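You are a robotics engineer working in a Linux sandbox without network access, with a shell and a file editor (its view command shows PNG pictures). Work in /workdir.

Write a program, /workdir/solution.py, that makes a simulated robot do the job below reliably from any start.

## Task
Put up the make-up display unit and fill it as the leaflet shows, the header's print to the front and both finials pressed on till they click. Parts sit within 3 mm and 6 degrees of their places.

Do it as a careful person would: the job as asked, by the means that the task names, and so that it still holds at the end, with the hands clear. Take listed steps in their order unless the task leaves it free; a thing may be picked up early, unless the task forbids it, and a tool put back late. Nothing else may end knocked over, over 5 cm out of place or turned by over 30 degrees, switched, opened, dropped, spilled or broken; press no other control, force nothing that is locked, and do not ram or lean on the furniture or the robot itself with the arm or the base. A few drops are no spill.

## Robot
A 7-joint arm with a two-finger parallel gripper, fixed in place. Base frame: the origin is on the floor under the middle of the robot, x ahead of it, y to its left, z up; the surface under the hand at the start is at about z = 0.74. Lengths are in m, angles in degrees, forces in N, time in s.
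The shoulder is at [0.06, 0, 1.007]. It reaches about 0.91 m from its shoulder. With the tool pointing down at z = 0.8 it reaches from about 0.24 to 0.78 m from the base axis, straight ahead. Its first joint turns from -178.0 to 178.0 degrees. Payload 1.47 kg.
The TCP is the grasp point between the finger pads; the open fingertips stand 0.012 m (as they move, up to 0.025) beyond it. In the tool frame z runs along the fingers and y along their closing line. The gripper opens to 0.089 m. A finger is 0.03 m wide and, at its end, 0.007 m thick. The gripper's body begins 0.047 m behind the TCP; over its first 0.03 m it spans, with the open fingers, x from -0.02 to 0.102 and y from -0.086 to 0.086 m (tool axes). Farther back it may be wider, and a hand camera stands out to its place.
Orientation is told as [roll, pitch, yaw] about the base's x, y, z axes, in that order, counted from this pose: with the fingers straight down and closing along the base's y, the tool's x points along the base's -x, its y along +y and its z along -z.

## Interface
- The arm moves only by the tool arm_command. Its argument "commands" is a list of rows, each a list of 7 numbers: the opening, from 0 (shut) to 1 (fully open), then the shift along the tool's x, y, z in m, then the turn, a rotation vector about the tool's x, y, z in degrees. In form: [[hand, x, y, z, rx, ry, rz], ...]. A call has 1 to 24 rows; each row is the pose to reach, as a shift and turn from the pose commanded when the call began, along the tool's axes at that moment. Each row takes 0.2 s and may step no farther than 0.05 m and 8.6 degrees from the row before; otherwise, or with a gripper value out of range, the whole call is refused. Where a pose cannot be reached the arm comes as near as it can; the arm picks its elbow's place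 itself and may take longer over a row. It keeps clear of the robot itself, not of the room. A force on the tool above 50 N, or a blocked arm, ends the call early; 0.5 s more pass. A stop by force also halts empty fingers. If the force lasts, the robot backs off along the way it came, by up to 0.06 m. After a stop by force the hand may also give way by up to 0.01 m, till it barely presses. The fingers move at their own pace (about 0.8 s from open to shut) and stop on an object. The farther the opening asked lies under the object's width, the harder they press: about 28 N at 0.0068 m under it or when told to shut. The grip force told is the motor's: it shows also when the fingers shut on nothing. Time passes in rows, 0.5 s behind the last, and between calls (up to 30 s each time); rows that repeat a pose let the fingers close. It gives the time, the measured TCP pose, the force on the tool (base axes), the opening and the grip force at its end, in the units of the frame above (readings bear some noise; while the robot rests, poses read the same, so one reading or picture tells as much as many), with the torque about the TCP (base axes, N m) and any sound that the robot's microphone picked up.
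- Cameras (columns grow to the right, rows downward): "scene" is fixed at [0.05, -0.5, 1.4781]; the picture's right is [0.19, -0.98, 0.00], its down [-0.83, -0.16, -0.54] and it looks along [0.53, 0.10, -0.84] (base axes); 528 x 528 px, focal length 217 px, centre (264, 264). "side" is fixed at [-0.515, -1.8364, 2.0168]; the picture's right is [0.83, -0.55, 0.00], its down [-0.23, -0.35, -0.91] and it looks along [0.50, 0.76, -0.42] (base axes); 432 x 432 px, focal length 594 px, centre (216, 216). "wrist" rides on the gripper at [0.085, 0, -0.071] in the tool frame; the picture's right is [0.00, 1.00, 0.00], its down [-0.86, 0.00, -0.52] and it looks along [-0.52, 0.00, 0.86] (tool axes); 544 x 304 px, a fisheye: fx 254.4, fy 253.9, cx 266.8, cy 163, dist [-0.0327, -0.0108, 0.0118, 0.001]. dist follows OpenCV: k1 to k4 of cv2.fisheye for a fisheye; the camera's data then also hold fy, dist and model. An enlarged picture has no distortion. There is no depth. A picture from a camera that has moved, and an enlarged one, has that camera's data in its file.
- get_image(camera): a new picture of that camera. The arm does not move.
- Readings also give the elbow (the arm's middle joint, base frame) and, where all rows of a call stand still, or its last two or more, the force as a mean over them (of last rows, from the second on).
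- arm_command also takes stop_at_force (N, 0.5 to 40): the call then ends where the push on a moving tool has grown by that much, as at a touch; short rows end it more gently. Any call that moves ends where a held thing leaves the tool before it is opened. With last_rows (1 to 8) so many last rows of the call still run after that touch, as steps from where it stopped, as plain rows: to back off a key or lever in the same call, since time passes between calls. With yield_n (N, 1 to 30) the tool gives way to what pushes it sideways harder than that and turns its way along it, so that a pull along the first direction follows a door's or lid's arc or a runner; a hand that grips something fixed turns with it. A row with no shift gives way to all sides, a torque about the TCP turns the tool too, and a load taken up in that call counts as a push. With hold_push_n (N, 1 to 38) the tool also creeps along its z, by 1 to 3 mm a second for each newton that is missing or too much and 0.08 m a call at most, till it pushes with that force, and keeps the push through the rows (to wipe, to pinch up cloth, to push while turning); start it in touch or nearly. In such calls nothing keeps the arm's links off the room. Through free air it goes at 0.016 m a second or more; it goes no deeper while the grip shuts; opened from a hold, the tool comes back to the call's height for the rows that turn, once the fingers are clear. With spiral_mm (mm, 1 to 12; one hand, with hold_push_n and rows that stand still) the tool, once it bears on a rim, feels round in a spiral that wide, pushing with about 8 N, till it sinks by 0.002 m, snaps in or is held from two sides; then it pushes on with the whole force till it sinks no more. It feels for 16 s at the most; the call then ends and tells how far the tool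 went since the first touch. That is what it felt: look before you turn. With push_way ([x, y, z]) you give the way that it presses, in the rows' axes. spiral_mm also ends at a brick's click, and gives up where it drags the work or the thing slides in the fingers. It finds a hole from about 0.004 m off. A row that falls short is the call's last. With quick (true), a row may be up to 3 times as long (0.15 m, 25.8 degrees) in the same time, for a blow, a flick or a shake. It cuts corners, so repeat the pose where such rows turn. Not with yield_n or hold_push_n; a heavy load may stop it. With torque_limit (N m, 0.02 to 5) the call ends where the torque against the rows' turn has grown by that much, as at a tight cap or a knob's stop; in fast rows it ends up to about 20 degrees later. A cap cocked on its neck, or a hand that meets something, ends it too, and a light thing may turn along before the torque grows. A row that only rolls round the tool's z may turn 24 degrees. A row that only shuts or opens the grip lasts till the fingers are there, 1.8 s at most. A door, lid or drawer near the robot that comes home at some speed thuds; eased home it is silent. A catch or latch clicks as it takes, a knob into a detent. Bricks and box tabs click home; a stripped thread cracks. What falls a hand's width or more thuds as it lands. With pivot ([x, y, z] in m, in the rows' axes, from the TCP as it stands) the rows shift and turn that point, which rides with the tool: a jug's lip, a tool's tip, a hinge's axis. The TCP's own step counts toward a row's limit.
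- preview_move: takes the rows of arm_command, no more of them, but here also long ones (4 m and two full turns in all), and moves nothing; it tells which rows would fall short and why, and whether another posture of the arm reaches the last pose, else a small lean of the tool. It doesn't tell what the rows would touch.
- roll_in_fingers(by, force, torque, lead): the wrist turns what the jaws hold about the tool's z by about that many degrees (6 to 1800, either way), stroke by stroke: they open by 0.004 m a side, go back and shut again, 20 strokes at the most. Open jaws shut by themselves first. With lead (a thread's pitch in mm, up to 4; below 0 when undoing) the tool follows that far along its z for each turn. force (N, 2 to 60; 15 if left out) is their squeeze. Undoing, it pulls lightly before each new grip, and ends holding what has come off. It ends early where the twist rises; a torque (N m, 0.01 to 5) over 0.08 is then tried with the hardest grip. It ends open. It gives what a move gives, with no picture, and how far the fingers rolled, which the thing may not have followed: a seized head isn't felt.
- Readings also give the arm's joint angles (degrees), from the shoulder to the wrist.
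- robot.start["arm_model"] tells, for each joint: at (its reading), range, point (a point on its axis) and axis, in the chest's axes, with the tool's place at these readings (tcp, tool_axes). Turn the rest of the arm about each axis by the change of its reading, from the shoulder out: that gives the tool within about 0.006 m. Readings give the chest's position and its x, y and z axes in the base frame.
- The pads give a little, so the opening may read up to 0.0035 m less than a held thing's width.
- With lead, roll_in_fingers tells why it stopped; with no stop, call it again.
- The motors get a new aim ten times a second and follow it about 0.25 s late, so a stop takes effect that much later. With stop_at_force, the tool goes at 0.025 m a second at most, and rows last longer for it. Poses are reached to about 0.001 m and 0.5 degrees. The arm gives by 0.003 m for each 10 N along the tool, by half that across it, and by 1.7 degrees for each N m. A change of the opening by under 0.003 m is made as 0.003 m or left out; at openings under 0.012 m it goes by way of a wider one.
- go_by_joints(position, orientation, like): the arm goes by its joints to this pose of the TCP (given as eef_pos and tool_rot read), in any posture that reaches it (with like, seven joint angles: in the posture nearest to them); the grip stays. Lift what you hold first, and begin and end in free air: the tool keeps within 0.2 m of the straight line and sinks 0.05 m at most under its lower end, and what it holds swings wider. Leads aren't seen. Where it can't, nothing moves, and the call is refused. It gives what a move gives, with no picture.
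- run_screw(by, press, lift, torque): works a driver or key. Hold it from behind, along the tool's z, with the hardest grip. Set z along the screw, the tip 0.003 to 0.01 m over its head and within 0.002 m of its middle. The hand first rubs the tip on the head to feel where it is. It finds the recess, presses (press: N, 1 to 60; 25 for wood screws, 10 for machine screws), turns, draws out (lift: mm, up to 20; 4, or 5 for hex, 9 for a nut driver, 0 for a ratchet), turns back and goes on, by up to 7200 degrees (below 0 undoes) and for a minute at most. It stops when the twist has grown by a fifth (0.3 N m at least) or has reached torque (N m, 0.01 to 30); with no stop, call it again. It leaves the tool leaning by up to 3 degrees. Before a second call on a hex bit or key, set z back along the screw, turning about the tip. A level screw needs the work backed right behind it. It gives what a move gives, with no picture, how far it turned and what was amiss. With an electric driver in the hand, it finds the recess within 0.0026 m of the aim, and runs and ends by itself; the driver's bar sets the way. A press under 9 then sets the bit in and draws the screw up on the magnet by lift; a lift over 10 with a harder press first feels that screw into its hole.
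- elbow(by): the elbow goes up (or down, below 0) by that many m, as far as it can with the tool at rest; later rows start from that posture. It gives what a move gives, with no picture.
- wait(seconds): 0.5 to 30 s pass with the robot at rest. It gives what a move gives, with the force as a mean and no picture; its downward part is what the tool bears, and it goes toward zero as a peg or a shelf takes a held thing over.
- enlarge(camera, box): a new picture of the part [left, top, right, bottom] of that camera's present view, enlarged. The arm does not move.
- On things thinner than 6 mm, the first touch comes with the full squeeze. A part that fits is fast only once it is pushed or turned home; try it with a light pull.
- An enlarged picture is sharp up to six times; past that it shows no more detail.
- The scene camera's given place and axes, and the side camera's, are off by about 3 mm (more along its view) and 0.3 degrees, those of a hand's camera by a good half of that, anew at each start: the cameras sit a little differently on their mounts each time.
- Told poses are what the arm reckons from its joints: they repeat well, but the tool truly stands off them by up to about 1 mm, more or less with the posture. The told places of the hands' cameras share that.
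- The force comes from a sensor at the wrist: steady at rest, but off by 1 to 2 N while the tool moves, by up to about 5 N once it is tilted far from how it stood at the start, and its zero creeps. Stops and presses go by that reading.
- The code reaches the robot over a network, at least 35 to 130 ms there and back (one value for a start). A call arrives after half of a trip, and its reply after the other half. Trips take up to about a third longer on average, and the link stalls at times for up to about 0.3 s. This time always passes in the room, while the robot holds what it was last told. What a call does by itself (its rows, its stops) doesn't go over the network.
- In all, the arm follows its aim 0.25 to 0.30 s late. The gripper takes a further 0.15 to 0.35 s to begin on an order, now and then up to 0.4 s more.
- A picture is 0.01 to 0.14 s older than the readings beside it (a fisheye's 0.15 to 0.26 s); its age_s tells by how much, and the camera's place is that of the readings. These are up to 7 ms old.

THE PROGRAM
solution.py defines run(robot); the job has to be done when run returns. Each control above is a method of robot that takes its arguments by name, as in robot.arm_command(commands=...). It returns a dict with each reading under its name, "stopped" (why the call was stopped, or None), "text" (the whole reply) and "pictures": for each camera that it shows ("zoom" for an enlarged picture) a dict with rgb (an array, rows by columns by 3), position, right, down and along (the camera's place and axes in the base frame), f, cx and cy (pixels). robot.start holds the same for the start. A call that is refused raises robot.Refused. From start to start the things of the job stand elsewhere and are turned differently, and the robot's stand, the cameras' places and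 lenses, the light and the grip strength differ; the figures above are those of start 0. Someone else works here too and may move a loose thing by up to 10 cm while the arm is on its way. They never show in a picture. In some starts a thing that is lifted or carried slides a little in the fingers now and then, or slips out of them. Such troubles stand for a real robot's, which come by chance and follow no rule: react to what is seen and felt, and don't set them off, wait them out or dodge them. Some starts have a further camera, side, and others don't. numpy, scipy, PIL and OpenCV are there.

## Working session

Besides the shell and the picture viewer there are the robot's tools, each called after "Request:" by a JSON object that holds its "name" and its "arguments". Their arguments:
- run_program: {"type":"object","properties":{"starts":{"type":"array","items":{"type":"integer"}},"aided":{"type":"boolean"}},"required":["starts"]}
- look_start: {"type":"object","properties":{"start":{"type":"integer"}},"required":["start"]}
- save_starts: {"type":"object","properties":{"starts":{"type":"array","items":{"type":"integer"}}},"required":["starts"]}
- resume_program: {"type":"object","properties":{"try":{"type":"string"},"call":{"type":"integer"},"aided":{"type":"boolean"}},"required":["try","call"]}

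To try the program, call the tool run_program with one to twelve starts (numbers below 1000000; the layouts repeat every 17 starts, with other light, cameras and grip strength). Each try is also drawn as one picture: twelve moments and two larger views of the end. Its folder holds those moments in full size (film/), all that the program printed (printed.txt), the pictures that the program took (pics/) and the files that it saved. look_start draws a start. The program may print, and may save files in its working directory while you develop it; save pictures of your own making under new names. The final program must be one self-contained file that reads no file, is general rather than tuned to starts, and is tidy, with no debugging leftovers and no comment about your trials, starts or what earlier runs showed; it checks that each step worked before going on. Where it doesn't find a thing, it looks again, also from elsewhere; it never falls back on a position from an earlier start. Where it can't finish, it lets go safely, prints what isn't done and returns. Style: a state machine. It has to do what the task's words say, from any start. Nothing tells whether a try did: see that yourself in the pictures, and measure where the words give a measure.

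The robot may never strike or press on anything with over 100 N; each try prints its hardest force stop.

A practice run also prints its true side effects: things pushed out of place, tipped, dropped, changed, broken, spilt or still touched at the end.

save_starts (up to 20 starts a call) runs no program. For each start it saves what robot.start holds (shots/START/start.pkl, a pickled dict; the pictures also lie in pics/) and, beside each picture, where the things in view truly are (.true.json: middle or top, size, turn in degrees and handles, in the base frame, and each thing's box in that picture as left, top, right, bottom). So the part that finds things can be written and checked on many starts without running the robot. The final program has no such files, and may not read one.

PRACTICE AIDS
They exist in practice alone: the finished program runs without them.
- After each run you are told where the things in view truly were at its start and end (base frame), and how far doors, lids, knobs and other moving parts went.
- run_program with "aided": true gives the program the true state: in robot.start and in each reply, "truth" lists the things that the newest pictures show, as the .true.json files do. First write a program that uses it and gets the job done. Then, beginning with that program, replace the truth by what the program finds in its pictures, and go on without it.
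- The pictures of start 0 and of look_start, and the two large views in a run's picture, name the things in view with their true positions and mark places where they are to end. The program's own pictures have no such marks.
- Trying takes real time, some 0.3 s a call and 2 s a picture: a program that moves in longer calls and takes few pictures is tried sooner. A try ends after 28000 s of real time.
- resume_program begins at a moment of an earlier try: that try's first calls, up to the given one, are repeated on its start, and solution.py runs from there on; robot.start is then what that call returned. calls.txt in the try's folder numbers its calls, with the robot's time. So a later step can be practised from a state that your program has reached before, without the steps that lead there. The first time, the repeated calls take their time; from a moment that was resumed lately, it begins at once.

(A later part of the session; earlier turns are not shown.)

```bash
cd /workdir; cat src/45_scene.py
```

```text
# ------------------------------------------------------------- the whole scene

FIXTURES = [("base", "base"), ("leaflet", "leaflet"), ("first mat", "mat"), ("second mat", "mat")]
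FIXTURE_KINDS = ["base", "leaflet", "mat"]
PART_KINDS = ["header", "rail", "post", "pot", "bottle", "lipstick", "finial"]  # in the order of the search
DULL_PAINTS = ("beige", "brown")  # looked for last, when what resembles them is accounted for
HEAP_CELL, HEAP_SLOPE = 0.005, 1.6
LEVELS = TABLE_Z + np.array([0, MAT_TOP, 13, 21, 46, 148]) * MM  # the table, the mats and the seats' floors
NEAR = (2, 2, 2, 3, 3, 3)  # slack of a thing that should be where it was
FLAT = (2, 2, 0.05, 0.03, 0.03, 3)  # and of one that can only slide


def inventory():
    things = ([Thing(name, SHAPES[kind], np.eye(4)) for name, kind in FIXTURES]
              + [Thing(seat.name, SHAPES[seat.kind], np.eye(4), seat.paint) for seat in SEATS])
    return sorted(things, key=lambda t: ((FIXTURE_KINDS + PART_KINDS).index(t.kind), t.paint in DULL_PAINTS))


def equal_turns(shape, step=15):
    """The turns about its own z that leave a shape as it is."""
    return turn(np.arange(0, 360, 360 / shape.symmetry if shape.symmetry else step)[:, None] * Z)


def turned_like(shape, frame, model):
    """The pose that equals frame for this shape and is turned most like the model."""
    if not shape.symmetry:
        return pose(place_of(frame), (turn(swing(model[:3, 2], frame[:3, 2])) @ model)[:3, :3])
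    frames = frame @ equal_turns(shape)
    return frames[(frames[:, :3, 0] @ model[:3, 0]).argmax()]


def levelled(frame):
    """A pose that is nearly upright, put upright and, if it is near one, on a level that things stand on."""
    off = min(LEVELS - frame[2, 3], key=abs)
    return shifted(turned_about(frame, place_of(frame), swing(frame[:3, 2], Z)), off * (abs(off) < 2.5 * MM) * Z)


def paint_seen(thing, colours, others):
    """What share of the thing's visible main colour the pictures bear out, and how much of it is in view."""
    points, normals, paints = thing.shape.skin
    main = paints == thing.shape.solids[0].paint
    points, normals = apply(thing.pose, points[main]), normals[main] @ thing.pose[:3, :3].T
    agree = seen = 0.0
    for c in colours:
        sight = unit(c.view.eye - points)
        pixels = c.view.project(points)
        areas = np.maximum(dot(sight, normals), 0) * c.view.inside(pixels)
        if areas.any():
            areas *= ~c.view.hidden(points + sight * 2 * MM, others) * (1 - c.view.sample(c.like("glare"), pixels))
            agree += areas @ c.view.sample(c.like(thing.paint or thing.shape.solids[0].paint), pixels)
            seen += areas.sum()
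    return agree / max(seen, 1e-6), seen


def print_contrast(header, views):
    """How much the brightness varies over the face of the header that should bear the print."""
    grid = np.stack(np.meshgrid(spread(80, 2), -2, 62 + spread(28, 2)), -1).reshape(-1, 3) * MM
    points, spreads = apply(header.pose, grid), []
    for view in views:
        pixels = view.project(points)
        shown = view.inside(pixels) & ~view.hidden(points, [])
        if shown.mean() > 0.5 and unit(header.middle - view.eye) @ header.pose[:3, 1] > 0.2:
            shades = view.sample(view.shade, pixels[shown]).mean(-1)
            spreads.append(np.median(shades) - np.percentile(shades, 4))
    return min(spreads, default=None)


class Scene:
    """What is known of the table and the things on it."""

    def __init__(self):
        self.things, self.table, self.grey = {}, None, None
        self.heap = np.zeros((0, 3))
        self.rng = np.random.default_rng(0)

    def put(self, thing):
        self.things[thing.name] = thing

    def besides(self, *names):
        return [thing for name, thing in self.things.items() if name not in names]

    def with_heap_lower(self, by):
        """The cloth is lower than its outline lets it seem."""
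        scene = copy(self)
        scene.heap = self.heap - by * Z
        return scene

    def missing(self):
        return [thing for thing in inventory() if thing.name not in self.things]

    def level(self, points):
        """The height of the table, the mat or the base under the points."""
        heights = np.zeros(points.shape[:-1])
        for thing in (t for t in self.things.values() if t.kind in ("mat", "base")):
            own = apply(inverse(thing.pose), points.reshape(-1, 3)).reshape(points.shape)
            for solid in (s for s in thing.shape.solids if s.paint):
                over = (np.abs(own - solid.centre) < solid.half)[..., :2].all(-1)
                heights = np.maximum(heights, over * (solid.centre + solid.half)[2])
        return TABLE_Z + heights

    # ---- seats

    def carriers(self, seat):
        """The things that a seat is in; none while they aren't in place themselves."""
        if seat.carrier == "base":
            return [self.things["base"]]
        names = {"rail": ["rail"], "posts": ["left post", "right post"],
                 "post": [seat.name.replace("finial", "post")]}[seat.carrier]
        carriers = [self.occupant(s) for s in SEATS if s.name in names]
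        return carriers if all(carriers) else []

    def seat_pose(self, seat):
        """Where a part stands when it is home."""
        frames = [turned_like(c.shape, c.pose, self.things["base"].pose) for c in self.carriers(seat)]
        if not frames:
            return None
        mouths = [apply(frame, seat.mouth[None])[0] for frame in frames]
        across = mouths[-1] - mouths[0] if len(frames) > 1 else frames[0][:3, 0]
        return pose(np.mean(mouths, axis=0) - seat.depth * Z) @ turn(bearing(across) * Z)

    def occupant(self, seat):
        """The part that sits in a seat, if it is the right one."""
        goal = self.seat_pose(seat)
        for thing in self.things.values() if goal is not None else ():
            if (thing.kind, thing.paint) == (seat.kind, seat.paint):
                distance, angle = apart(turned_like(thing.shape, thing.pose, goal), goal)
                if distance < 7 * MM and angle < 8 and thing.pose[2, 3] - goal[2, 3] < 4 * MM:
                    return thing
        return None

    # ---- recognition

    def _colours(self, views):
        self.grey = table_grey(views)
        colours = [Colours(view, self.grey) for view in views]
        self.table = table_extent(colours)
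        for c in colours:
            c.keep_to(self.table)
        return colours

    def find_base(self, views):
        colours = self._colours(views)
        result = search(inventory()[0], colours, self)
        if result:
            self.put(result.thing)
        return self.things.get("base")

    def recognise(self, views):
        """Brings everything up to date with these pictures of the whole table."""
        colours, old = self._colours(views), self.things
        seated = [self.occupant(seat) for seat in SEATS if "base" in old]
        self.things = {}
        for stage in (FIXTURE_KINDS, PART_KINDS):
            for thing in (t for t in old.values() if t.kind in stage):
                others = [t for t in old.values() if t is not thing]
                result = self._confirm(thing, colours, others)
                unseen = thing in seated and paint_seen(thing, colours, others)[1] < 0.5
                if unseen or (result and np.abs(result.thing.corners - thing.corners).max() < 2.5 * MM):
                    self._keep(thing, colours)
                elif result:
                    self._accept(result.thing, colours)
            for look in (self._look_at_likely_places, self._search):
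                for thing in self.missing():
                    result = thing.kind in stage and look(thing, colours)
                    if result:
                        self._accept(result.thing, colours)
            self._register(close_ones(colours), old)
        self._find_holders()
        self._find_heap(colours)

    def _look_at_likely_places(self, thing, colours):
        results = [self._confirm(thing.at(frame), colours, self.besides(), SURE_FIT)
                   for frame in self._likely_poses(thing)]
        return max(filter(None, results), key=edge_merit, default=None)

    def _search(self, thing, colours):
        return search(thing, colours, self)

    def _register(self, views, old):
        """The arm's pose is a little off in each picture; this makes them agree on the things found."""
        for _ in range(2):
            for view in views:
                register(view, self.besides("leaflet"))
            for thing in self.besides("leaflet"):
                if thing is not old.get(thing.name):
                    self.put(fit(thing, views, self.besides(thing.name), 0.002, FLAT).thing)

    def _confirm(self, thing, colours, others, share=GOOD_FIT):
        """The fit of a thing that is about where it is thought to be, or None."""
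        if thing.kind == "leaflet":
            score, seen = colour_score(thing, thing.pose, colours)
            return Fit(thing, 1, 1, 1) if score > 0.4 * seen else None
        result = fit(thing, close_ones(colours), others, 0.004, NEAR if may_tumble(thing.shape) else (3, 3, 0.5, 0.2, 0.2, 2))
        painted = thing.kind == "header" or paint_seen(result.thing, colours, others)[0] > 0.15
        return result if painted and convincing(result, share) and not overlaps(result.thing, others) else None

    def _accept(self, thing, colours):
        views = close_ones(colours)
        thing = self.settled(thing, views)
        if thing.kind == "header":
            other_way = thing.at(thing.pose @ turn(180 * Z))
            front, back = print_contrast(thing, views), print_contrast(other_way, views)
            if (0.1 if back is None else back) > (0.1 if front is None else front):
                thing = other_way
        self._keep(thing, colours)

    def _keep(self, thing, colours):
        self.put(thing)
        for c in colours:
            c.cover(thing)

    def settled(self, thing, views):
        """A thing that stands or lies about flat on the ground is put flat on it."""
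        if thing.kind == "leaflet":
            return thing
        for flat in flat_poses(thing, 10, self):
            if np.abs(thing.at(flat).corners - thing.corners)[:, 2].max() < (2.5 if may_tumble(thing.shape) else 8) * MM:
                return fit(thing.at(flat), views, self.besides(thing.name), 0.002, FLAT).thing
        return thing.at(shifted(thing.pose, max(TABLE_Z - lowest(thing.shape, thing.pose), 0) * Z))

    def _holder_poses(self, kind):
        """For each mat and way round: where it would hold a post or the header."""
        places = {"post": POST_HOLDERS, "header": [HEADER_STAND]}.get(kind, [])
        return [(mat.at(frame), frame @ pose(np.array([*place, MAT_TOP]) * MM))
                for mat in self.things.values() if mat.kind == "mat"
                for frame in mat.pose @ equal_turns(mat.shape) for place in places]

    def _likely_poses(self, thing):
        seated = [self.seat_pose(seat) for seat in SEATS
                  if (seat.kind, seat.paint) == (thing.kind, thing.paint) and "base" in self.things]
        return [frame for _, frame in self._holder_poses(thing.kind)] + [f for f in seated if f is not None]

    def _find_holders(self):
        for thing in self.besides():
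            for mat, frame in self._holder_poses(thing.kind):
                if apart(frame, thing.pose)[0] < 0.01:
                    self.put(Thing(mat.name, HOLDER_MAT, mat.pose))

    def _find_heap(self, colours):
        """The top of the space that the cloth may fill: no view shows anything else through it."""
        masks = []
        for c in colours:
            cloth = cv2.morphologyEx(c.like("cloth") * c.free, cv2.MORPH_CLOSE, c.window(0.04))
            masks.append(np.maximum(cloth, 1 - c.free))
        axes = [np.arange(low, high, HEAP_CELL) for low, high in AREA.T + [[0, 0.15], [0, 0]]]
        ground = np.stack([*np.meshgrid(*axes), np.full((len(axes[1]), len(axes[0])), TABLE_Z + HEAP_CELL)], -1)
        share, seen = paint_share(ground, "cloth", colours)
        patches, _ = ndimage.label(ndimage.binary_opening((share > 0.5) & (seen > 0.5), iterations=2))
        large = (np.bincount(patches.ravel()) * HEAP_CELL ** 2 > 0.005)[patches] & (patches > 0)
        under = ndimage.binary_dilation(ndimage.binary_fill_holes(large), iterations=2)
        self.heap = np.zeros((0, 3))
        if under.any():
            heights = np.arange(0, 0.13, HEAP_CELL)
            points = ground[under][:, None] + heights[:, None] * Z
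            against = sum(c.view.sample(mask, c.view.project(points)) < 0.15 for c, mask in zip(colours, masks))
            filled, inside = np.logical_and.accumulate(against < 2, axis=1), under.copy()
            inside[under] = filled[:, 0]
            depth = ndimage.distance_transform_edt(inside)[under] * HEAP_CELL
            self.heap = points[filled & (heights < HEAP_SLOPE * depth[:, None] + 0.01)]


def calibrate(base, views, mount):
    """The base and the camera's true place on the hand, from pictures taken with the hand turned about its axis.

    The base is fitted to each picture by itself; the answer is what makes these fits agree.
    """
    start = mount
    prior = 1 / np.r_[0.05, 0.05, 0.3 * MM, np.radians([0.2, 0.2, 20]), [2 * MM] * 3, np.radians([0.2] * 3)] ** 2
    for reaches in ((0.003, 0.006, 0.012), (0.002, 0.005), (0.0015,)):
        drift = inverse(start) @ mount
        drift = np.r_[0, 0, base.pose[2, 3] - TABLE_Z, np.radians(swing(Z, base.pose[:3, 2])),
                      place_of(drift), np.radians(turn_of(drift))]
        left, right = np.diag(prior), -prior * drift
        for view in views:
            view.mount_at(mount)
            own = max((fit(base, [view], [], reach, (10, 10, 2, 0.3, 0.3, 5)) for reach in reaches), key=edge_merit)
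            if not convincing(own, SURE_FIT):
                continue
            match = match_edges(view, own.thing, visible_outline(view, own.thing, []), MM)
            gaps = match.points - apply(base.pose @ inverse(own.thing.pose), match.points)
            rows, _ = edge_equations(match, base.middle, MM / 2)
            camera_rows, weights = edge_equations(match, view.eye, MM / 2)
            rows = np.hstack([rows, -camera_rows @ np.kron(np.eye(2), view.camera[:3, :3])])
            left += 4 * rows.T @ (rows * weights[:, None])
            right += 4 * rows.T @ (weights * (match.offsets + dot(match.normals, gaps)))
        step = np.linalg.solve(left, right)
        base = base.at(nudged(base.pose, step[:6], base.middle))
        mount = mount @ nudged(np.eye(4), step[6:], np.zeros(3))
    return base, mount
```

```bash
cd /workdir; cat lg.sh tr.sh dev/common.py dev/pics.py dev/rec.py dev/trace.py | head -220; for s in 29 32 36; do echo "== $s"; grep -n "@@ DROP\|TROUBLE" runs/023_start$s/log.txt | cut -c1-170; tail -3 runs/023_start$s/printed.txt | cut -c1-200; done
```

```text
#!/bin/sh
# usage: lg.sh run from to  (call numbers)
awk -v a=$2 -v b=$3 '/^#/{n=substr($1,2)+0} n>=a&&n<=b' /workdir/runs/$1/log.txt | grep -v -e get_image -e enlarge | sed "s/'last': //; s/arm_command //; s/joints allow a turn about the tool's z of: \[[^]]*\]//; s/stop=None//; s/mean force/mF/" | cut -c1-${4:-260}
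#!/bin/sh
# usage: tr.sh run pattern before after [nth]: log lines around a match
f=/workdir/runs/$1/log.txt; n=$(grep -n -e "$2" $f | sed -n "${5:-1}p" | cut -d: -f1)
sed -n "$((n-$3)),$((n+$4))p" $f | grep -v -e get_image -e enlarge | sed "s/'last': \[[^]]*\]//; s/arm_command //; s/joints allow a turn about the tool's z of: \[[^]]*\]//; s/stop=None//; s/mean force: \[[^]]*\]//; s/; the commanded pose.*//; s/'push_way': \[[^]]*\],//; s/ *| *$//" | cut -c1-${W:-200}
import pickle,glob,os,sys,time,json
_g=globals()
for f in sorted(glob.glob('/workdir/src/*.py')): exec(compile(open(f).read(),f,'exec'),_g)
np.set_printoptions(precision=4,suppress=True,linewidth=200)
def overlay(view,things,others=(),scale=1,reach=None):
    im=cv2.resize(view.rgb,None,fx=scale,fy=scale,interpolation=cv2.INTER_CUBIC).copy()
    for t in things:
        idx=visible_outline(view,t,[o for o in list(things)+list(others) if o is not t])
        if not len(idx): continue
        m=match_edges(view,t,idx,reach or 0.001)
        for p,w,s,o,px in zip(view.project(m.points),m.weight,m.strength,m.offsets,m.pixel):
            good=s>0.3 and abs(o)<max(0.0006,px)
            cv2.circle(im,tuple(int(round(x*16)) for x in (p+0.5)*scale-0.5),int(12*max(1,scale*0.7)),(0,255,0) if good else (255,0,0),-1,cv2.LINE_AA,4)
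    return im
def sheet(ims,path,cols=3):
    H=max(i.shape[0] for i in ims); W=max(i.shape[1] for i in ims); rows=-(-len(ims)//cols)
    M=np.zeros((H*rows,W*min(cols,len(ims)),3),np.uint8)
    for j,i in enumerate(ims): M[H*(j//cols):H*(j//cols)+i.shape[0],W*(j%cols):W*(j%cols)+i.shape[1]]=i
    cv2.imwrite(path,M[...,::-1])
def load_survey(s,kinds='z',mount=None):
    f=sorted(glob.glob(f'/workdir/runs/00[78]_start{s}/out.pkl'))[-1]
    o=pickle.load(open(f,'rb'))[0]
    tr={}
    for c in o.values():
        for t in c['truth'] or []: tr[(t['name'],tuple(t['centre']))]=t
    return [View(o[f'{k}{j}'],0.0888,CAMERA_MOUNT if mount is None else mount) for k in kinds for j in range(8)],list(tr.values())
def truth_things(tr):
    out=[]
    for t in tr:
        n=t['name']; kind={'tester unit base':'base','lipstick rail':'rail','grooved post':'post'}.get(n,n.split()[-1]); paint=n.split()[0] if kind in('lipstick','pot','bottle') else None
        sh=SHAPES[kind]; th=Thing(n,sh,pose(t['centre'])@turn([0,0,t['yaw']])@pose([0,0,-sh.height/2]),paint); th.t=t; out.append(th)
    return out
def load_run_survey(run,n=1):
    d=pickle.load(open(f'/workdir/runs/{run}/dbg/survey{n}.pk','rb')); return [View(p,0.0888,d['mount']) for p in d['pics']],d
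def unpack(p):
    sc=Scene(); th,sc.table,sc.heap=p
    for n,(k,P,paint,h) in th.items(): sc.put(Thing(n,HOLDER_MAT if h else SHAPES[k],P,paint))
    return sc
def load_snap(run,pat='*_choose',i=0):
    d=pickle.load(open(sorted(glob.glob(f'/workdir/runs/{run}/dbg/{pat}.pkl'))[i],'rb')); sc=unpack(d['scene']); sc.grey=d['grey']; return sc,d
def load_pics(run,kind='zoom'):
    return sorted(glob.glob(f'/workdir/runs/{run}/pics/*_{kind}.json'),key=lambda f:int(os.path.basename(f).split('_')[0]))
def load_view(f,opening=0.0888,mount=None):
    d=json.load(open(f)); d['rgb']=cv2.imread(f[:-5]+'.png')[...,::-1].copy(); return View(d,opening,CAMERA_MOUNT if mount is None else mount)
def desc(P): return f'{(place_of(P)*1000).round(1)} tilt {angle_between(P[:3,2],Z):.1f} yaw {bearing(P[:3,0]):.1f}'
def mdesc(m): d=inverse(CAMERA_MOUNT)@m; return f'{(place_of(d)*1000).round(2)} {turn_of(d).round(2)}'
import re
TRUTH={}
for l in open('/workdir/truth_all.txt'): pass
def first_base(run):
    return unpack(pickle.load(open(f'/workdir/runs/{run}/dbg/survey1.pk','rb'))['scene']).things['base']
def layout_truth(s):
    out=[];on=False
    for l in open('/workdir/truth_all.txt'):
        if l.startswith('=='): on=int(l.split()[1])==s%17; continue
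        m=on and re.match(r'\s+(.*?) (\[.*?\]) (\[.*?\]) (\S+) (\S+)',l)
        if m: out.append(dict(name=m[1],centre=eval(m[2]),yaw=float(m[4]),tilt=float(m[5])))
    return out
def load_sv(s):
    d=pickle.load(open(f'/workdir/sv/{s}.pk','rb')); sc=Scene()
    if d['base'] is not None: sc.put(Thing('base',SHAPES['base'],d['base']))
    return [View(p,0.0888,d['mount']) for p in d['pics']],sc
def pack(sc): return ({n:(t.kind,t.pose,t.paint,t.shape is HOLDER_MAT) for n,t in sc.things.items()},sc.table,sc.heap)
def sv_scene(s): return unpack(pickle.load(open(f'/workdir/sv/scene{s}.pkl','rb')))
import sys,glob,cv2,numpy as np
ims=[]
S=int(sys.argv[1])
for a in sys.argv[2:]:
    run,pat=a.split(':'); 
    for f in sorted(glob.glob(f'/workdir/runs/{run}/dbg/{pat}*.jpg'))[:1]:
        im=cv2.resize(cv2.imread(f),(S,S),interpolation=cv2.INTER_AREA); cv2.putText(im,f.split('/')[-3][4:]+' '+f.split('/')[-1][:-4],(3,12),0,0.45,(0,255,255)); ims.append(im)
c=min(len(ims),max(1,1250//S)); ims+=[0*ims[0]]*(-len(ims)%c)
cv2.imwrite('/workdir/v/a.png',np.vstack([np.hstack(ims[i:i+c]) for i in range(0,len(ims),c)]))
import time as _time, pickle as _pickle, traceback as _tb
_log=open('log.txt','w')
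def note(*a): print(*a,file=_log,flush=True)
np.set_printoptions(precision=4,suppress=True,linewidth=220)
class _Rec:
    def __init__(s,r): s._r=r; s.start=r.start; s.Refused=r.Refused; s.n=0; s.truth={}
    def __getattr__(s,name):
        def call(**kw):
            s.n+=1
            try: r=getattr(s._r,name)(**kw)
            except s.Refused as e: note(f'#{s.n} {name} REFUSED {e}'); raise
            if name in('get_image','enlarge'): note(f'#{s.n} {name} {kw.get("box","")}')
            else:
                o={k:v for k,v in kw.items() if k not in('commands','like')}
                if 'commands' in kw: o['n']=len(kw['commands']); o['last']=np.round(kw['commands'][-1],4).tolist()
                extra=[l for l in r['text'].split('\n') if not l.startswith(('t:','eef_pos','tool_rot','wrist_force','moment','gripper_','joint angles','elbow','chest'))]
                if 'heard' in r['text']: note('   SOUND',[l for l in r['text'].split('\n') if 'heard' in l])
                note(f'#{s.n} {name} {o} -> t{r["t"]} p{r["eef_pos"]} r{r["tool_rot"]} F{r["wrist_force"]} w{r["gripper_width"]} q{[round(x) for x in r["joint angles"]]} stop={r["stopped"]} | {" ".join(extra)}')
            return r
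        return call
_run=run
def run(robot):
    try: _run(_Rec(robot))
    except Exception: note(_tb.format_exc()); print('EXC',_tb.format_exc()[-300:])
import os as _os
_os.makedirs('dbg',exist_ok=True)
def _desc(P): return f'{(place_of(P)*1000).round(1)} tilt {angle_between(P[:3,2],Z):.1f} yaw {bearing(P[:3,0]):.1f}'
def _overlay(view,things,others=()):
    im=view.rgb.copy()
    for t in things:
        idx=visible_outline(view,t,[o for o in list(things)+list(others) if o.name!=t.name])
        if not len(idx): continue
        m=match_edges(view,t,idx,0.001)
        for p,s,o,px in zip(view.project(m.points),m.strength,m.offsets,m.pixel):
            cv2.circle(im,tuple(int(round(x*16)) for x in p),16,(0,255,0) if s>0.3 and abs(o)<max(0.0005,px) else (255,0,0),-1,cv2.LINE_AA,4)
    return im
def _save(job,tag,im): cv2.imwrite(f'dbg/{job.arm.robot.n:04d}_{tag.replace(" ","_")}.jpg',im[...,::-1],[cv2.IMWRITE_JPEG_QUALITY,88])
def _pack(sc): return ({n:(t.kind,t.pose,t.paint,t.shape is HOLDER_MAT) for n,t in sc.things.items()},sc.table,sc.heap)
def _snap(job):
    m=job.move
    return dict(scene=_pack(job.scene),grey=job.scene.grey,mount=job.arm.mount,grip=job.arm.grip,opening=job.arm.opening,tool=job.arm.tool,width=job.arm.width,
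        move=m and dict(thing=(m.thing.name,m.thing.kind,m.thing.pose,m.thing.paint),hold=tuple(m.hold),pick=m.pick,place=m.place,seat=m.seat and m.seat.name))
def _wrap_state(name):
    f=getattr(Job,name)
    def g(self):
        note(f'== {name} after #{self.arm.robot.n} '+(self.move.thing.name if self.move else ''))
        _pickle.dump(_snap(self),open(f'dbg/{self.arm.robot.n:04d}_{name}.pkl','wb')); t0=_time.process_time()
        try: r=f(self)
        except Trouble as e: note('!! TROUBLE',e); raise
        if name=='choose' and self.move:
            m=self.move; note(f'   plan {m.thing.name} -> {m.seat and m.seat.name} mark {m.mark:.1f} lean {m.hold.lean} w {m.hold.width} grip {(place_of(m.hold.grip)*1000).round(0)} q7 {posture(m.pick).angles[6]:.0f}/{posture(m.place).angles[6]:.0f} cpu {_time.process_time()-t0:.1f}')
        if name=='survey':
            d=inverse(CAMERA_MOUNT)@self.arm.mount; note('   mount',(place_of(d)*1000).round(2),turn_of(d).round(2),'cpu %.0f'%(_time.process_time()-t0),'missing',[t.name for t in self.scene.missing()])
            for t in self.scene.besides(): note('    ',t.name,_desc(t.pose))
        return r
    setattr(Job,name,g)
for _s in State:
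    if _s is not State.DONE: _wrap_state(_s.name.lower())
_locate=Job.locate
def locate(self,thing,view,*a,**k):
    held=[] if self.arm.grip is None else [self.held]; new=thing
    try: new=_locate(self,thing,view,*a,**k); return new
    finally:
        o=self.scene.besides(thing.name)+held; r=fit(new,[view],o,0.001,(.01,)*6)
        note(f'   locate {thing.name} {_desc(new.pose)} moved {((new.middle-thing.middle)*1000).round(1)} share {r.share:.2f}/{r.weakest:.2f}/{r.amount:.0f}')
        _save(self,thing.name,_overlay(view,[new]+held,o))
Job.locate=locate
_lah=Job.look_at_held
def look_at_held(self,view):
    g=self.arm.grip; ok=_lah(self,view); t=self.move.thing.at(view.tool@inverse(self.arm.grip)); r=fit(t,[view],[],0.001,(.01,)*6)
    d=inverse(self.arm.grip)@g; note(f'   held foot shift {((place_of(inverse(self.arm.grip))-place_of(inverse(g)))*1000).round(2)} turn {turn_of(d).round(2)} share {r.share:.2f}/{r.weakest:.2f}/{r.amount:.0f} ok={ok}')
    if not self.move.seat or not ok: _save(self,'held',_overlay(view,[t]))
    return ok
Job.look_at_held=look_at_held
_vinit=View.__init__
def _vi(self,picture,opening,mount): _vinit(self,picture,opening,mount); self.picture=picture
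View.__init__=_vi
_recog=Scene.recognise; _nrec=[0]
def recognise(self,views):
    _nrec[0]+=1; _pickle.dump(dict(pics=[v.picture for v in views],mount=inverse(views[0].tool)@views[0].told,scene=_pack(self)),open(f'dbg/survey{_nrec[0]}.pk','wb')); _recog(self,views)
Scene.recognise=recognise
_ps=paint_seen
_watch=Job.watch
def watch(self,radius):
    global paint_seen
    out=[]
    def ps(t,c,o):
        r=_ps(t,c,o)
        if r[1]>0.15 and r[0]<0.3:
            f=fit(t,[c[0].view],o,0.002,(1,)*6); out.append(f'{t.name} {r[0]:.2f}/{r[1]:.2f} e{f.share:.2f}/{f.amount:.0f}')
        return r
    paint_seen=ps
    try: _watch(self,radius)
    finally:
        paint_seen=_ps
        if out: note('   watch low:','; '.join(out))
Job.watch=watch
== 29
86:@@ DROP rail at 0.47 [413.3  97.2 843.1] tilt 0.2 yaw -154.8
90:!! TROUBLE (practice drop) rail
329:@@ DROP brown lipstick at 0.00 [410.7 170.  789.4] tilt 0.5 yaw -74.3
332:!! TROUBLE (practice drop) brown lipstick
443:@@ DROP beige lipstick at 0.39 [417.4 223.3 777.4] tilt 59.6 yaw 21.1
446:!! TROUBLE (practice drop) beige lipstick
621:@@ DROP light bottle at 0.67 [ 307.3 -424.8  770.5] tilt 52.5 yaw -120.4
624:!! TROUBLE (practice drop) light bottle
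763:@@ DROP pink pot at 0.42 [ 394.8 -266.6  806.5] tilt 0.2 yaw -117.6
767:!! TROUBLE (practice drop) pink pot
1025:@@ DROP right post at 0.11 [ 508.3 -491.1  775.1] tilt 0.2 yaw -91.9
1028:!! TROUBLE (practice drop) right post
1244:@@ DROP left finial at 0.91 [535.8  -5.8 910.5] tilt 0.1 yaw -88.6
1248:!! TROUBLE (practice drop) left finial
put_back: the right post slipped out of the fingers
carry: (practice drop) left finial
Not in place: pink pot, right finial
== 32
184:@@ DROP orange lipstick at 0.14 [569.6 238.  829.5] tilt 2.7 yaw -90.4
187:!! TROUBLE (practice drop) orange lipstick
290:@@ DROP purple lipstick at 0.72 [492.   13.5 854.8] tilt 0.1 yaw -152.8
293:!! TROUBLE (practice drop) purple lipstick
366:@@ DROP brown lipstick at 0.20 [516.  254.2 798.1] tilt 0.2 yaw -60.0
369:!! TROUBLE (practice drop) brown lipstick
636:@@ DROP light bottle at 0.49 [ 459.1 -124.3  851.4] tilt 0.2 yaw -68.9
639:!! TROUBLE (practice drop) light bottle
748:@@ DROP dark bottle at 0.25 [ 376.7 -298.2  805.5] tilt 89.0 yaw 139.4
752:!! TROUBLE (practice drop) dark bottle
818:!! TROUBLE the dark bottle isn't where it was
881:!! TROUBLE the dark bottle isn't where it was
944:!! TROUBLE the dark bottle isn't where it was
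1139:@@ DROP teal pot at 0.04 [ 345.2 -213.4  772. ] tilt 0.2 yaw -121.2
1142:!! TROUBLE (practice drop) teal pot
1251:@@ DROP purple pot at 0.84 [ 436.3 -141.3  834.3] tilt 0.2 yaw -53.4
1254:!! TROUBLE (practice drop) purple pot
1410:!! TROUBLE the arm didn't get where it should (stopped in row 9: the held thing left the tool; the commanded pose is now the measured one)
1564:!! TROUBLE the header isn't where it was
1625:!! TROUBLE the header isn't where it was
1792:@@ DROP right finial at 0.18 [468.2 121.  864.7] tilt 0.0 yaw -50.7
1796:!! TROUBLE (practice drop) right finial
approach: the header isn't where it was
carry: (practice drop) right finial
Not in place: dark bottle, purple pot, right finial
== 36
155:@@ DROP orange lipstick at 0.36 [606.5 174.7 805.9] tilt 0.3 yaw -169.1
158:!! TROUBLE (practice drop) orange lipstick
263:@@ DROP red lipstick at 0.79 [528.4 -31.5 855. ] tilt 11.0 yaw -137.4
266:!! TROUBLE (practice drop) red lipstick
503:!! TROUBLE the arm didn't get where it should (stopped in row 6: the held thing left the tool; the commanded pose is now the measured one)
725:@@ DROP pink pot at 0.12 [ 396.4 -298.8  780.3] tilt 0.1 yaw -124.9
728:!! TROUBLE (practice drop) pink pot
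933:@@ DROP left post at 0.48 [ 582.6 -174.7  796.9] tilt 0.0 yaw -88.3
936:!! TROUBLE (practice drop) left post
1176:@@ DROP left finial at 0.98 [ 600.6 -213.8  913.7] tilt 0.4 yaw -118.3
1179:!! TROUBLE (practice drop) left finial
carry: (practice drop) left post
carry: (practice drop) left finial
Not in place: right finial
```

```bash
cd /workdir; for s in 29 32 36; do echo "== $s"; awk '/@@ DROP .* finial/{on=1} on' runs/023_start$s/log.txt | grep -e "^==" -e "finial" -e TROUBLE -e missing| cut -c1-170; done; ls runs/023_start29 runs/023_start29/film
```

```text
== 29
@@ DROP left finial at 0.91 [535.8  -5.8 910.5] tilt 0.1 yaw -88.6
!! TROUBLE (practice drop) left finial
== recover after #746 left finial
== survey after #747 
   mount [-1.27 -1.95 -1.47] [-0.06 -0.05 -0.06] cpu 10 missing ['pink pot']
     right finial [529.2  71.5 748. ] tilt 0.0 yaw -4.1
     left finial [508.4  -5.3 783.6] tilt 144.1 yaw 169.9
== choose after #777 
   plan right finial -> left finial mark 11.9 lean 0 w 0.0247 grip [ 0.  0. 28.] q7 13/-2 cpu 0.6
== approach after #777 right finial
   locate right finial [529.   71.7 748. ] tilt 0.0 yaw -4.1 moved [-0.2  0.2 -0. ] share 0.76/0.74/51
   locate right finial [529.3  71.7 747.9] tilt 0.0 yaw -4.1 moved [ 0.3 -0.  -0.1] share 0.80/0.79/47
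== grasp after #782 right finial
== carry after #785 right finial
== align after #790 right finial
== insert after #794 right finial
== release after #795 right finial
   locate right finial [550.  -15.2 888.3] tilt 0.0 yaw -89.7 moved [-0.9  0.3 -0.3] share 0.85/0.86/44
== choose after #798 right finial
   plan right finial -> left finial mark 6.8 lean 0 w 0.0 grip [ 0.  0. 45.] q7 -2/-2 cpu 0.1
== press after #798 right finial
== choose after #811 right finial
== survey after #811 
   mount [-1.27 -1.95 -1.47] [-0.06 -0.05 -0.06] cpu 7 missing ['pink pot']
     left finial [508.4  -5.3 783.6] tilt 144.1 yaw 169.9
     right finial [550.  -15.2 888.3] tilt 0.0 yaw -89.7
== choose after #842 
== finish after #842 
== 32
@@ DROP right finial at 0.18 [468.2 121.  864.7] tilt 0.0 yaw -50.7
!! TROUBLE (practice drop) right finial
== recover after #1091 right finial
== survey after #1092 
   mount [-0.08  0.06 -0.74] [0.03 0.12 0.02] cpu 20 missing ['purple pot', 'dark bottle']
     left finial [549.2  85.7 888.3] tilt 0.0 yaw -75.1
     right finial [473.5 133.4 740. ] tilt 0.0 yaw 116.6
== choose after #1122 
== finish after #1122 
== 36
@@ DROP left finial at 0.98 [ 600.6 -213.8  913.7] tilt 0.4 yaw -118.3
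!! TROUBLE (practice drop) left finial
== recover after #687 left finial
== survey after #688 
   mount [-0.46  0.89  4.12] [0.22 0.06 0.1 ] cpu 79 missing ['left finial']
     right finial [599.4 -15.4 888.6] tilt 0.0 yaw -90.5
== choose after #772 
== finish after #772 
runs/023_start29:
calls.txt
dbg
film
film.png
log.txt
pics
printed.txt
solution.py

runs/023_start29/film:
00_0s.png
01_31s.png
02_101s.png
03_145s.png
04_183s.png
05_263s.png
06_331s.png
07_467s.png
08_591s.png
09_737s.png
10_1015s.png
11_1089s.png
```

```bash
cd /workdir; cat src/30_view.py src/20_shapes.py
```

```text
# ------------------------------------------------------- the hand and its eye

FULL_OPENING = 0.089
CAMERA_MOUNT = pose([0.0851, 0.0006, -0.0704],
                    np.column_stack([Y, unit([-0.856, 0, -0.517]), unit([-0.517, 0, 0.856])]))


def fingertip(opening):
    """How far the fingertips stand beyond the TCP at this opening."""
    return np.sqrt(0.056 ** 2 - (opening / 2 - 0.0085) ** 2) - 0.031


def hand_shape(opening, with_camera=True):
    hand = Shape("hand", 5, 1)
    h, t = opening / 2 / MM, fingertip(opening) / MM

    def block(x, y, z):
        hand.solid((x[1] - x[0], abs(y[1] - y[0])), z, at=(np.mean(x), np.mean(y)))

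    for s in (-1, 1):
        block((-15.5, 15.5), (s * h, s * (h + 7.3)), (t - 40, t - 2))
        block((-13.5, 13.5), (s * h, s * (h + 7.3)), (t - 10, t))
        block((-9, 9), (s * (h + 7), s * (h + 13.5)), (t - 42, t - 8))
        block((-14.5, 14.5), (s * (h + 2), s * (h + 18)), (-60, t - 39))
        block((-10, 10), (s * (h + 10), s * (h + 32)), (-70, t - 47))
        block((-8, 8), (s * (h + 20), s * min(h + 51, 87)), (-80, t - 60))
    block((-24, 31), (-52, 52), (-65, -47))
    if with_camera:
        block((-31, 34), (-52, 52), (-100, -65))
        block((-40, 40), (-50, 50), (-300, -100))
        block((-53, -30), (-18, 18), (-122, -82))
        block((73, 109), (-17, 17), (-98, -64))
        block((35, 85), (-10, 10), (-122, -85))
    return hand.done()


class View:
    """A picture of the wrist camera, with the tool's pose when it was taken."""

    def __init__(self, picture, opening, mount):
        self.rgb = picture["rgb"]
        self.focal = np.array([picture["f"], picture.get("fy", picture["f"])])
        self.centre = np.array([picture["cx"], picture["cy"]]) - 0.5
        self.fisheye = [float(k) for k in picture["dist"]] if picture.get("model") == "fisheye" else None
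        axes = np.column_stack([picture["right"], picture["down"], picture["along"]])
        self.tool = pose(picture["position"], Rotation.from_matrix(axes).as_matrix()) @ inverse(CAMERA_MOUNT)
        self.mount_at(mount)
        self.hand = hand_shape(opening, with_camera=False)

    @cached_property
    def shade(self):
        return cv2.GaussianBlur(np.log(self.rgb.astype(np.float32) + 40), (0, 0), 0.7)

    @property
    def grid(self):
        """The column and row of each pixel."""
        return np.moveaxis(np.indices(self.rgb.shape[:2], np.float32)[::-1], 0, -1)

    def mount_at(self, mount):
        self.camera = self.told = self.tool @ mount

    @property
    def eye(self):
        return place_of(self.camera)

    def project(self, points):
        p = (points - self.eye.astype(points.dtype)) @ self.camera[:3, :3].astype(points.dtype)
        if self.fisheye is None:
            scale = 1 / np.maximum(p[..., 2], 1e-4)
        else:
            r = np.hypot(p[..., 0], p[..., 1]) + 1e-9
            a = np.arctan2(r, p[..., 2])
            scale = a * self._bend(np.minimum(a, 1.5) ** 2) / r
        return self.centre.astype(p.dtype) + self.focal.astype(p.dtype) * p[..., :2] * scale[..., None]

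    def _bend(self, square):
        k = self.fisheye
        return 1 + square * (k[0] + square * (k[1] + square * (k[2] + square * k[3])))

    def rays(self, pixels):
        p = (pixels - self.centre) / self.focal
        if self.fisheye is None:
            ahead = np.ones(p.shape[:-1])
        else:
            bent = a = np.linalg.norm(p, axis=-1) + 1e-9
            for _ in range(6):
                a = bent / self._bend(a ** 2)
            ahead = bent / np.tan(a)
        return unit(np.concatenate([p, ahead[..., None]], -1)) @ self.camera[:3, :3].T

    def inside(self, pixels, border=3):
        ok = ((pixels > border) & (pixels < np.array(self.rgb.shape[1::-1]) - 1 - border)).all(-1)
        if self.fisheye is not None:
            ok &= np.linalg.norm(pixels - self.centre, axis=-1) < self.focal[0]
        return ok

    def shows(self, points, radius):
        """Whether a ball around each point may reach into the picture."""
        size = 1.5 * self.focal[0] * radius / np.linalg.norm(points - self.eye, axis=-1)
        half = np.array(self.rgb.shape[1::-1]) / 2
        return (np.abs(self.project(points) - half) < half + size[..., None]).all(-1)

    def hidden(self, points, things, grow=0.0):
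        """Which points the hand or one of the things hides."""
        out = np.zeros(len(points), bool)
        if not len(points):
            return out
        way = unit(points - self.eye)
        for shape, frame, margin in [(self.hand, self.tool, 1.5 * MM)] + [
                (t.shape, t.pose, grow) for t in things]:
            to = apply(frame, shape.middle[None])[0] - self.eye
            near = ~out & (dot(to, to) - np.maximum(way @ to, 0) ** 2 < (shape.radius + 0.003) ** 2)
            if near.any():
                back = inverse(frame)
                out[near] = shape.blocks(apply(back, self.eye[None])[0], apply(back, points[near]), margin)
        return out

    def sample(self, image, pixels):
        flat = pixels.reshape(-1, 2).astype(np.float32)
        rows = -(-len(flat) // 1024)
        grid = np.resize(flat, (rows, 1024, 2))
        values = cv2.remap(image, grid, None, cv2.INTER_LINEAR, borderMode=cv2.BORDER_REPLICATE)
        return values.reshape(rows * 1024, -1)[:len(flat)].reshape(pixels.shape[:-1] + image.shape[2:])


class Thing:
    def __init__(self, name, shape, frame, paint=None):
        self.name, self.shape, self.pose, self.paint = name, shape, frame, paint

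    def at(self, frame):
        return Thing(self.name, self.shape, frame, self.paint)

    @property
    def middle(self):
        return apply(self.pose, self.shape.middle[None])[0]

    @property
    def kind(self):
        return self.shape.kind

    @property
    def corners(self):
        return apply(self.pose, self.shape.corners)

    @property
    def tilt(self):
        return float(angle_between(self.pose[:3, 2], Z))


# -------------------------------------------------------------- edge fitting

Match = namedtuple("Match", "index points normals offsets strength weight pixel")
# The share of a thing's visible edges that was found, the same in the worst direction, and their amount.
Fit = namedtuple("Fit", "thing share weakest amount")


def visible_outline(view, thing, others):
    """Indices of the thing's outline points that this view shows."""
    points, _, weight = thing.shape.outline(apply(inverse(thing.pose), view.eye[None])[0])
    world = apply(thing.pose, points)
    index = np.flatnonzero((weight > 0) & view.inside(view.project(world)))
    lifted = world[index] + unit(view.eye - world[index]) * 2.5 * MM
    keep = ~view.hidden(lifted, others)
    back = inverse(thing.pose)
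    keep &= ~thing.shape.blocks(apply(back, view.eye[None])[0], apply(back, lifted),
                                -0.3 * MM - 0.3 * thing.shape.bevels[:, None, None])
    return index[keep]


def match_edges(view, thing, index, reach):
    """Looks across each outline point for the picture's edge, up to reach away.

    Each match says that the point has to move by its offset along its normal.
    """
    points, tangents, weight = thing.shape.outline(apply(inverse(thing.pose), view.eye[None])[0])
    points, tangents = apply(thing.pose, points[index]), tangents[index] @ thing.pose[:3, :3].T
    normals = unit(np.cross(tangents, points - view.eye))
    here = view.project(points)
    along = view.project(points + tangents * MM) - here
    across = unit(along)[:, ::-1] * [1, -1]
    gain = dot(view.project(points + normals * MM) - here, across) / MM
    across, gain = across * np.sign(gain)[:, None], np.maximum(np.abs(gain), 1.0)
    stride = np.maximum(reach * gain / 10, 0.5)
    steps = np.arange(-12, 13)
    slide = np.array([-1, 0, 1]) * min(thing.shape.step / 3, 1.5 * MM) / MM
    pixels = (here[:, None, None] + (stride[:, None] * steps)[..., None, None] * across[:, None, None]
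              + slide[:, None] * along[:, None, None])
    profile = view.sample(view.shade, pixels).mean(2)
    change = np.linalg.norm(profile[:, 2:] - profile[:, :-2], axis=-1) / np.minimum(stride, 1.5)[:, None]
    before, middle, after = change[:, :-2], change[:, 1:-1], change[:, 2:]
    away = steps[2:-2] * stride[:, None] / np.maximum(reach * gain, 1.5)[:, None]
    merit = (middle >= before) * (middle >= after) * middle / (middle + 0.3) * np.exp(-1.2 * away ** 2)
    best = merit.argmax(1)
    rows = np.arange(len(best))
    a, b, c = before[rows, best], middle[rows, best], after[rows, best]
    shift = steps[2:-2][best] + np.clip(0.5 * (a - c) / np.minimum(a - 2 * b + c, -1e-6), -0.5, 0.5)
    strength = (merit[rows, best] > 0) * b ** 2 / (b ** 2 + 0.09 ** 2)
    return Match(index, points, normals, shift * stride / gain, strength, weight[index], 1 / gain)


def match_weights(match, scale):
    scale = np.maximum(scale, 0.7 * match.pixel)
    return (match.weight * match.strength / (1 + (match.offsets / scale) ** 2) ** 2
            / ((0.3 * MM) ** 2 + (0.6 * match.pixel) ** 2))


def nudged(frame, step, about):
    """The pose after a shift step[:3] and a turn step[3:] (radians) about a point."""
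    return shifted(turned_about(frame, about, np.degrees(step[3:])), step[:3])


def edge_equations(match, about, scale):
    """Rows and weights of the least-squares step for a shift and a turn."""
    rows = np.hstack([match.normals, np.cross(match.points - about, match.normals)])
    return rows, match_weights(match, scale) * min(1.0, 30 / max(match.weight.sum(), 1))


def fit(thing, views, others, reach, slack, axes=np.eye(3)):
    """Moves a thing onto its edges in the pictures.

    slack holds how far its present pose may be off, along (mm) and about
    (degrees) the given axes.
    """
    start = thing
    frame = np.kron(np.eye(2), axes)
    prior = frame @ np.diag(1 / np.r_[np.multiply(slack[:3], MM), np.radians(slack[3:])] ** 2) @ frame.T
    reaches = [r for r in reach * 0.7 ** np.arange(8) if r > MM] + [MM, MM]
    for count, reach in enumerate(reaches):
        if count % 3 == 0:
            shown = [(view, visible_outline(view, thing, others)) for view in views]
        matches = [match_edges(view, thing, index, reach) for view, index in shown if len(index) > 3]
        if not matches:
            return Fit(start, 0.0, 0.0, 0.0)
        drift = np.r_[thing.middle - start.middle, np.radians(turn_of(thing.pose @ inverse(start.pose)))]
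        left, right = prior.copy(), -prior @ drift
        for match in matches:
            rows, weights = edge_equations(match, thing.middle, reach / 2)
            left += rows.T @ (rows * weights[:, None])
            right += rows.T @ (weights * match.offsets)
        thing = thing.at(nudged(thing.pose, np.linalg.solve(left, right), thing.middle))
    _, _, normals, offsets, strength, weight, pixel = (np.concatenate(column) for column in zip(*matches))
    found = weight * strength / (1 + (offsets / np.maximum(0.5 * MM, 0.6 * pixel)) ** 4)
    share = found.sum() / (weight.sum() + 3)
    borne, shown = ((normals.T * w) @ normals + 3 * part * np.eye(3) for w, part in ((found, share), (weight, 1)))
    return Fit(thing, share, np.linalg.eigvals(np.linalg.solve(shown, borne)).real.min(), weight.sum())


def register(view, things):
    """Moves the camera from its told place to where the picture shows it to be among the things."""
    prior = 1 / np.r_[[MM] * 3, np.radians([0.15] * 3)] ** 2
    shown = [(t, visible_outline(view, t, [other for other in things if other is not t])) for t in things]
    for reach in 0.004 * 0.7 ** np.arange(5):
        drift = np.r_[view.eye - place_of(view.told), np.radians(turn_of(view.camera @ inverse(view.told)))]
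        left, right = np.diag(prior), -prior * drift
        for match in (match_edges(view, thing, index, reach) for thing, index in shown if len(index) > 3):
            rows, weights = edge_equations(match, view.eye, reach / 2)
            left += rows.T @ (rows * weights[:, None])
            right -= rows.T @ (weights * match.offsets)
        view.camera = nudged(view.camera, np.linalg.solve(left, right), view.eye)


# -------------------------------------------------------------------- shapes

Solid = namedtuple("Solid", "centre half round bevel paint")
Skin = namedtuple("Skin", "points normals paints")
OWN = "own"  # stands for the paint that tells one thing of a kind from the others


def corners(solid):
    flat = heading(np.arange(0, 360, 30))[:, :2] if solid.round else [[1, 1], [1, -1], [-1, -1], [-1, 1]]
    return solid.centre + solid.half * np.vstack([np.c_[flat, np.full(len(flat), z)] for z in (-1, 1)])


class Shape:
    """Solids and edges of a thing, given in mm. Its origin is mid-foot, z is up."""

    def __init__(self, kind, step, symmetry):
        self.kind, self.step = kind, step * MM
        self.symmetry = symmetry  # equal turns about z; 0 for a round thing
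        self.solids, self.tubes, self._edges = [], [], []

    def _edge(self, points, tangents, first, second, bevel, weight):
        """Edge points with the normals of the two faces that meet there."""
        self._edges.append(np.hstack([
            np.broadcast_to(a, (len(points), np.shape(a)[-1]))
            for a in (points, tangents, first, second, [bevel * MM], [weight])]))

    def line(self, middle, tangent, half, first, second, bevel=0.0, weight=1.0):
        points = np.multiply(middle, MM) + spread(half * MM, self.step)[:, None] * tangent
        self._edge(points, tangent, first, second, bevel, weight)

    def ring(self, centre, radius, first, second, bevel=0.0, weight=1.0):
        """A level circle; the faces' normals are given as (outward, upward)."""
        out = heading(spread(180, np.degrees(self.step / (abs(radius) * MM))))
        self._edge((np.array(centre) + radius * out) * MM, np.cross(Z, out),
                   unit(first[0] * out + first[1] * Z), unit(second[0] * out + second[1] * Z),
                   bevel, weight)

    def frame(self, centre, size, first, second, bevel=0.0, weight=1.0, corner=1.5):
        """A level rectangle; the faces' normals are given as (outward, upward)."""
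        for i, along in ((0, Y), (1, X)):
            for out in (np.eye(3)[i], -np.eye(3)[i]):
                self.line(np.array(centre) + out * size[i] / 2, along, size[1 - i] / 2 - corner,
                          unit(first[0] * out + first[1] * Z), unit(second[0] * out + second[1] * Z),
                          bevel, weight)

    def solid(self, size, span, paint=None, at=(0, 0), bevel=0.0, round=False):
        self.solids.append(Solid(np.array([*at, np.mean(span)]) * MM,
                                 np.array([*size, span[1] - span[0]]) * MM / 2,
                                 round, bevel * MM, paint))

    def box(self, size, span, paint, at=(0, 0), bevel=0.5, corner=None, top=1.0, foot=0.5):
        corner = bevel if corner is None else corner
        self.solid(size, span, paint, at, corner)
        for sx in (-1, 1):
            for sy in (-1, 1):
                self.line([at[0] + sx * size[0] / 2, at[1] + sy * size[1] / 2, np.mean(span)], Z,
                          (span[1] - span[0]) / 2 - bevel - 0.5, sx * X, sy * Y, corner)
        for z, up, weight in ((span[1], 1, top), (span[0], -1, foot)):
            if weight:
                self.frame([*at, z], size, (1, 0), (0, up), bevel, weight, corner + 1)

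    def cylinder(self, diameter, span, paint, bevel=0.5, top=1.0, foot=0.5):
        self.solid((diameter, diameter), span, paint, bevel=bevel, round=True)
        half = (span[1] - span[0]) / 2 - bevel
        self.tubes.append((diameter / 2 * MM, np.mean(span) * MM + spread(half * MM, self.step)))
        for z, up, weight in ((span[1], 1, top), (span[0], -1, foot)):
            if weight:
                self.ring([0, 0, z], diameter / 2, (1, 0), (0, up), bevel, weight)

    def done(self):
        self.edges = np.vstack(self._edges) if self._edges else np.zeros((0, 14))
        self.centres = np.array([s.centre for s in self.solids])
        self.halves = np.array([s.half for s in self.solids])
        self.rounds = np.array([s.round for s in self.solids])
        self.bevels = np.array([s.bevel for s in self.solids])
        low, high = (self.centres - self.halves).min(0), (self.centres + self.halves).max(0)
        self.middle, self.radius = (low + high) / 2, np.linalg.norm(high - low) / 2
        self.height = high[2]
        self.corners = np.vstack([corners(s) for s in self.solids])
        self.skin = self._skin() if self._edges else None
        return self

    def _skin(self):
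        """Patches of the surface: their middles, normals and paints.

        The normals' lengths go with the areas, so that a view sums them to about 1.
        """
        rng, parts = np.random.default_rng(0), []
        step = max(self.radius / 10, 5.5 * MM)
        for s in self.solids:
            ticks = [spread(h, step) for h in s.half]
            for i in (2,) if s.round else range(3):
                for sign in (-1, 1):
                    grid = np.stack(np.meshgrid(*ticks[:i], sign * s.half[i], *ticks[i + 1:]), -1).reshape(-1, 3)
                    grid += rng.uniform(-1, 1, grid.shape) * s.half / [len(t) for t in ticks] * (np.arange(3) != i)
                    area = 4 * np.prod(s.half) / s.half[i] / len(grid)
                    grid = grid[np.hypot(*grid.T[:2]) < s.half[0]] if s.round else grid
                    parts.append((s.centre + grid, np.tile(sign * area * np.eye(3)[i], (len(grid), 1)), s.paint))
            for z in ticks[2] if s.round else ():
                out = heading(spread(180, 36) + rng.uniform(0, 36))
                area = 4 * np.pi * s.half[0] * s.half[2] / len(out) / len(ticks[2])
                parts.append((s.centre + s.half[0] * out + z * Z, area * out, s.paint))
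        points, normals = (np.vstack([p[i] for p in parts]) for i in (0, 1))
        paints = np.array([p[2] or "" for p in parts for _ in p[0]])
        bare = self.distance(points + unit(normals) * 0.3 * MM) > 0
        return Skin(points[bare], 4 * normals[bare] / np.linalg.norm(normals[bare], axis=1).sum(), paints[bare])

    def outline(self, eye):
        """Edge points as seen from eye (own axes): points, tangents, weights."""
        points, tangents, first, second = np.split(self.edges[:, :12], 4, axis=1)
        bevel, weight = self.edges[:, 12:13], self.edges[:, 13]
        sight = unit(eye - points)
        facing = np.stack([dot(first, sight), dot(second, sight)])
        crease = facing.min(0) > 0
        diagonal = unit(first + second)
        across = unit(np.cross(tangents, sight))
        across *= np.sign(dot(across, diagonal))[:, None]
        points = points + bevel * (np.where(crease[:, None], diagonal, across) - first - second)
        sharpness = 1 - dot(first, second)
        weight = weight * (facing.max(0) > 0.08)
        weight *= np.where(crease & (sharpness > 0.01), (facing.min(0) > 0.15) * sharpness / (2 + 2 * bevel[:, 0] / MM), 1)
        parts = [(points, tangents, weight)]
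        for radius, heights in self.tubes:
            off = np.hypot(*eye[:2])
            for side in (-1, 1):
                out = heading(bearing(eye) + side * np.degrees(np.arccos(radius / max(off, radius))))
                parts.append((radius * out + heights[:, None] * Z, np.tile(Z, (len(heights), 1)),
                              np.full(len(heights), float(off > 0.15 * abs(eye[2])))))
        return [np.concatenate(column) for column in zip(*parts)]

    def first_hit(self, start, way, grow=0.0):
        """At what multiple of its way each ray (own axes) meets the shape; inf if it doesn't."""
        start, way = np.broadcast_arrays(start - self.centres[:, None], way + 1e-9)
        half = self.halves[:, None] + grow
        a, b = (-half - start) / way, (half - start) / way
        enter, leave = np.minimum(a, b), np.maximum(a, b)
        if self.rounds.any():
            k = self.rounds
            start, way = start[k][..., :2], way[k][..., :2]
            mid = -dot(start, way) / dot(way, way)
            nearest = start + mid[..., None] * way
            room = (half[k][..., 0] ** 2 - dot(nearest, nearest)) / dot(way, way)
            reach = np.where(room > 0, np.sqrt(np.abs(room)), -1.0)
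            enter[k, :, :2], leave[k, :, :2] = (mid - reach)[..., None], (mid + reach)[..., None]
        enter, leave = enter.max(-1), leave.min(-1)
        return np.where((enter < leave) & (leave > 0), enter, np.inf).min(0)

    def blocks(self, eye, points, grow):
        """Which points (own axes) this shape hides from the eye."""
        return self.first_hit(eye, points - eye, grow) < 1

    def distance(self, points):
        """Distance of points (own axes) from the shape; below 0 inside it."""
        best = np.full(points.shape[:-1], np.inf, points.dtype)
        for s in self.solids:
            d = np.abs(points - s.centre.astype(points.dtype))
            if s.round:
                d = np.stack([np.hypot(d[..., 0], d[..., 1]), d[..., 2]], -1)
            d -= (s.half[1:] if s.round else s.half).astype(points.dtype)
            outside = np.maximum(d, 0)
            best = np.minimum(best, np.sqrt(dot(outside, outside)) + np.minimum(d.max(-1), 0))
        return best
```

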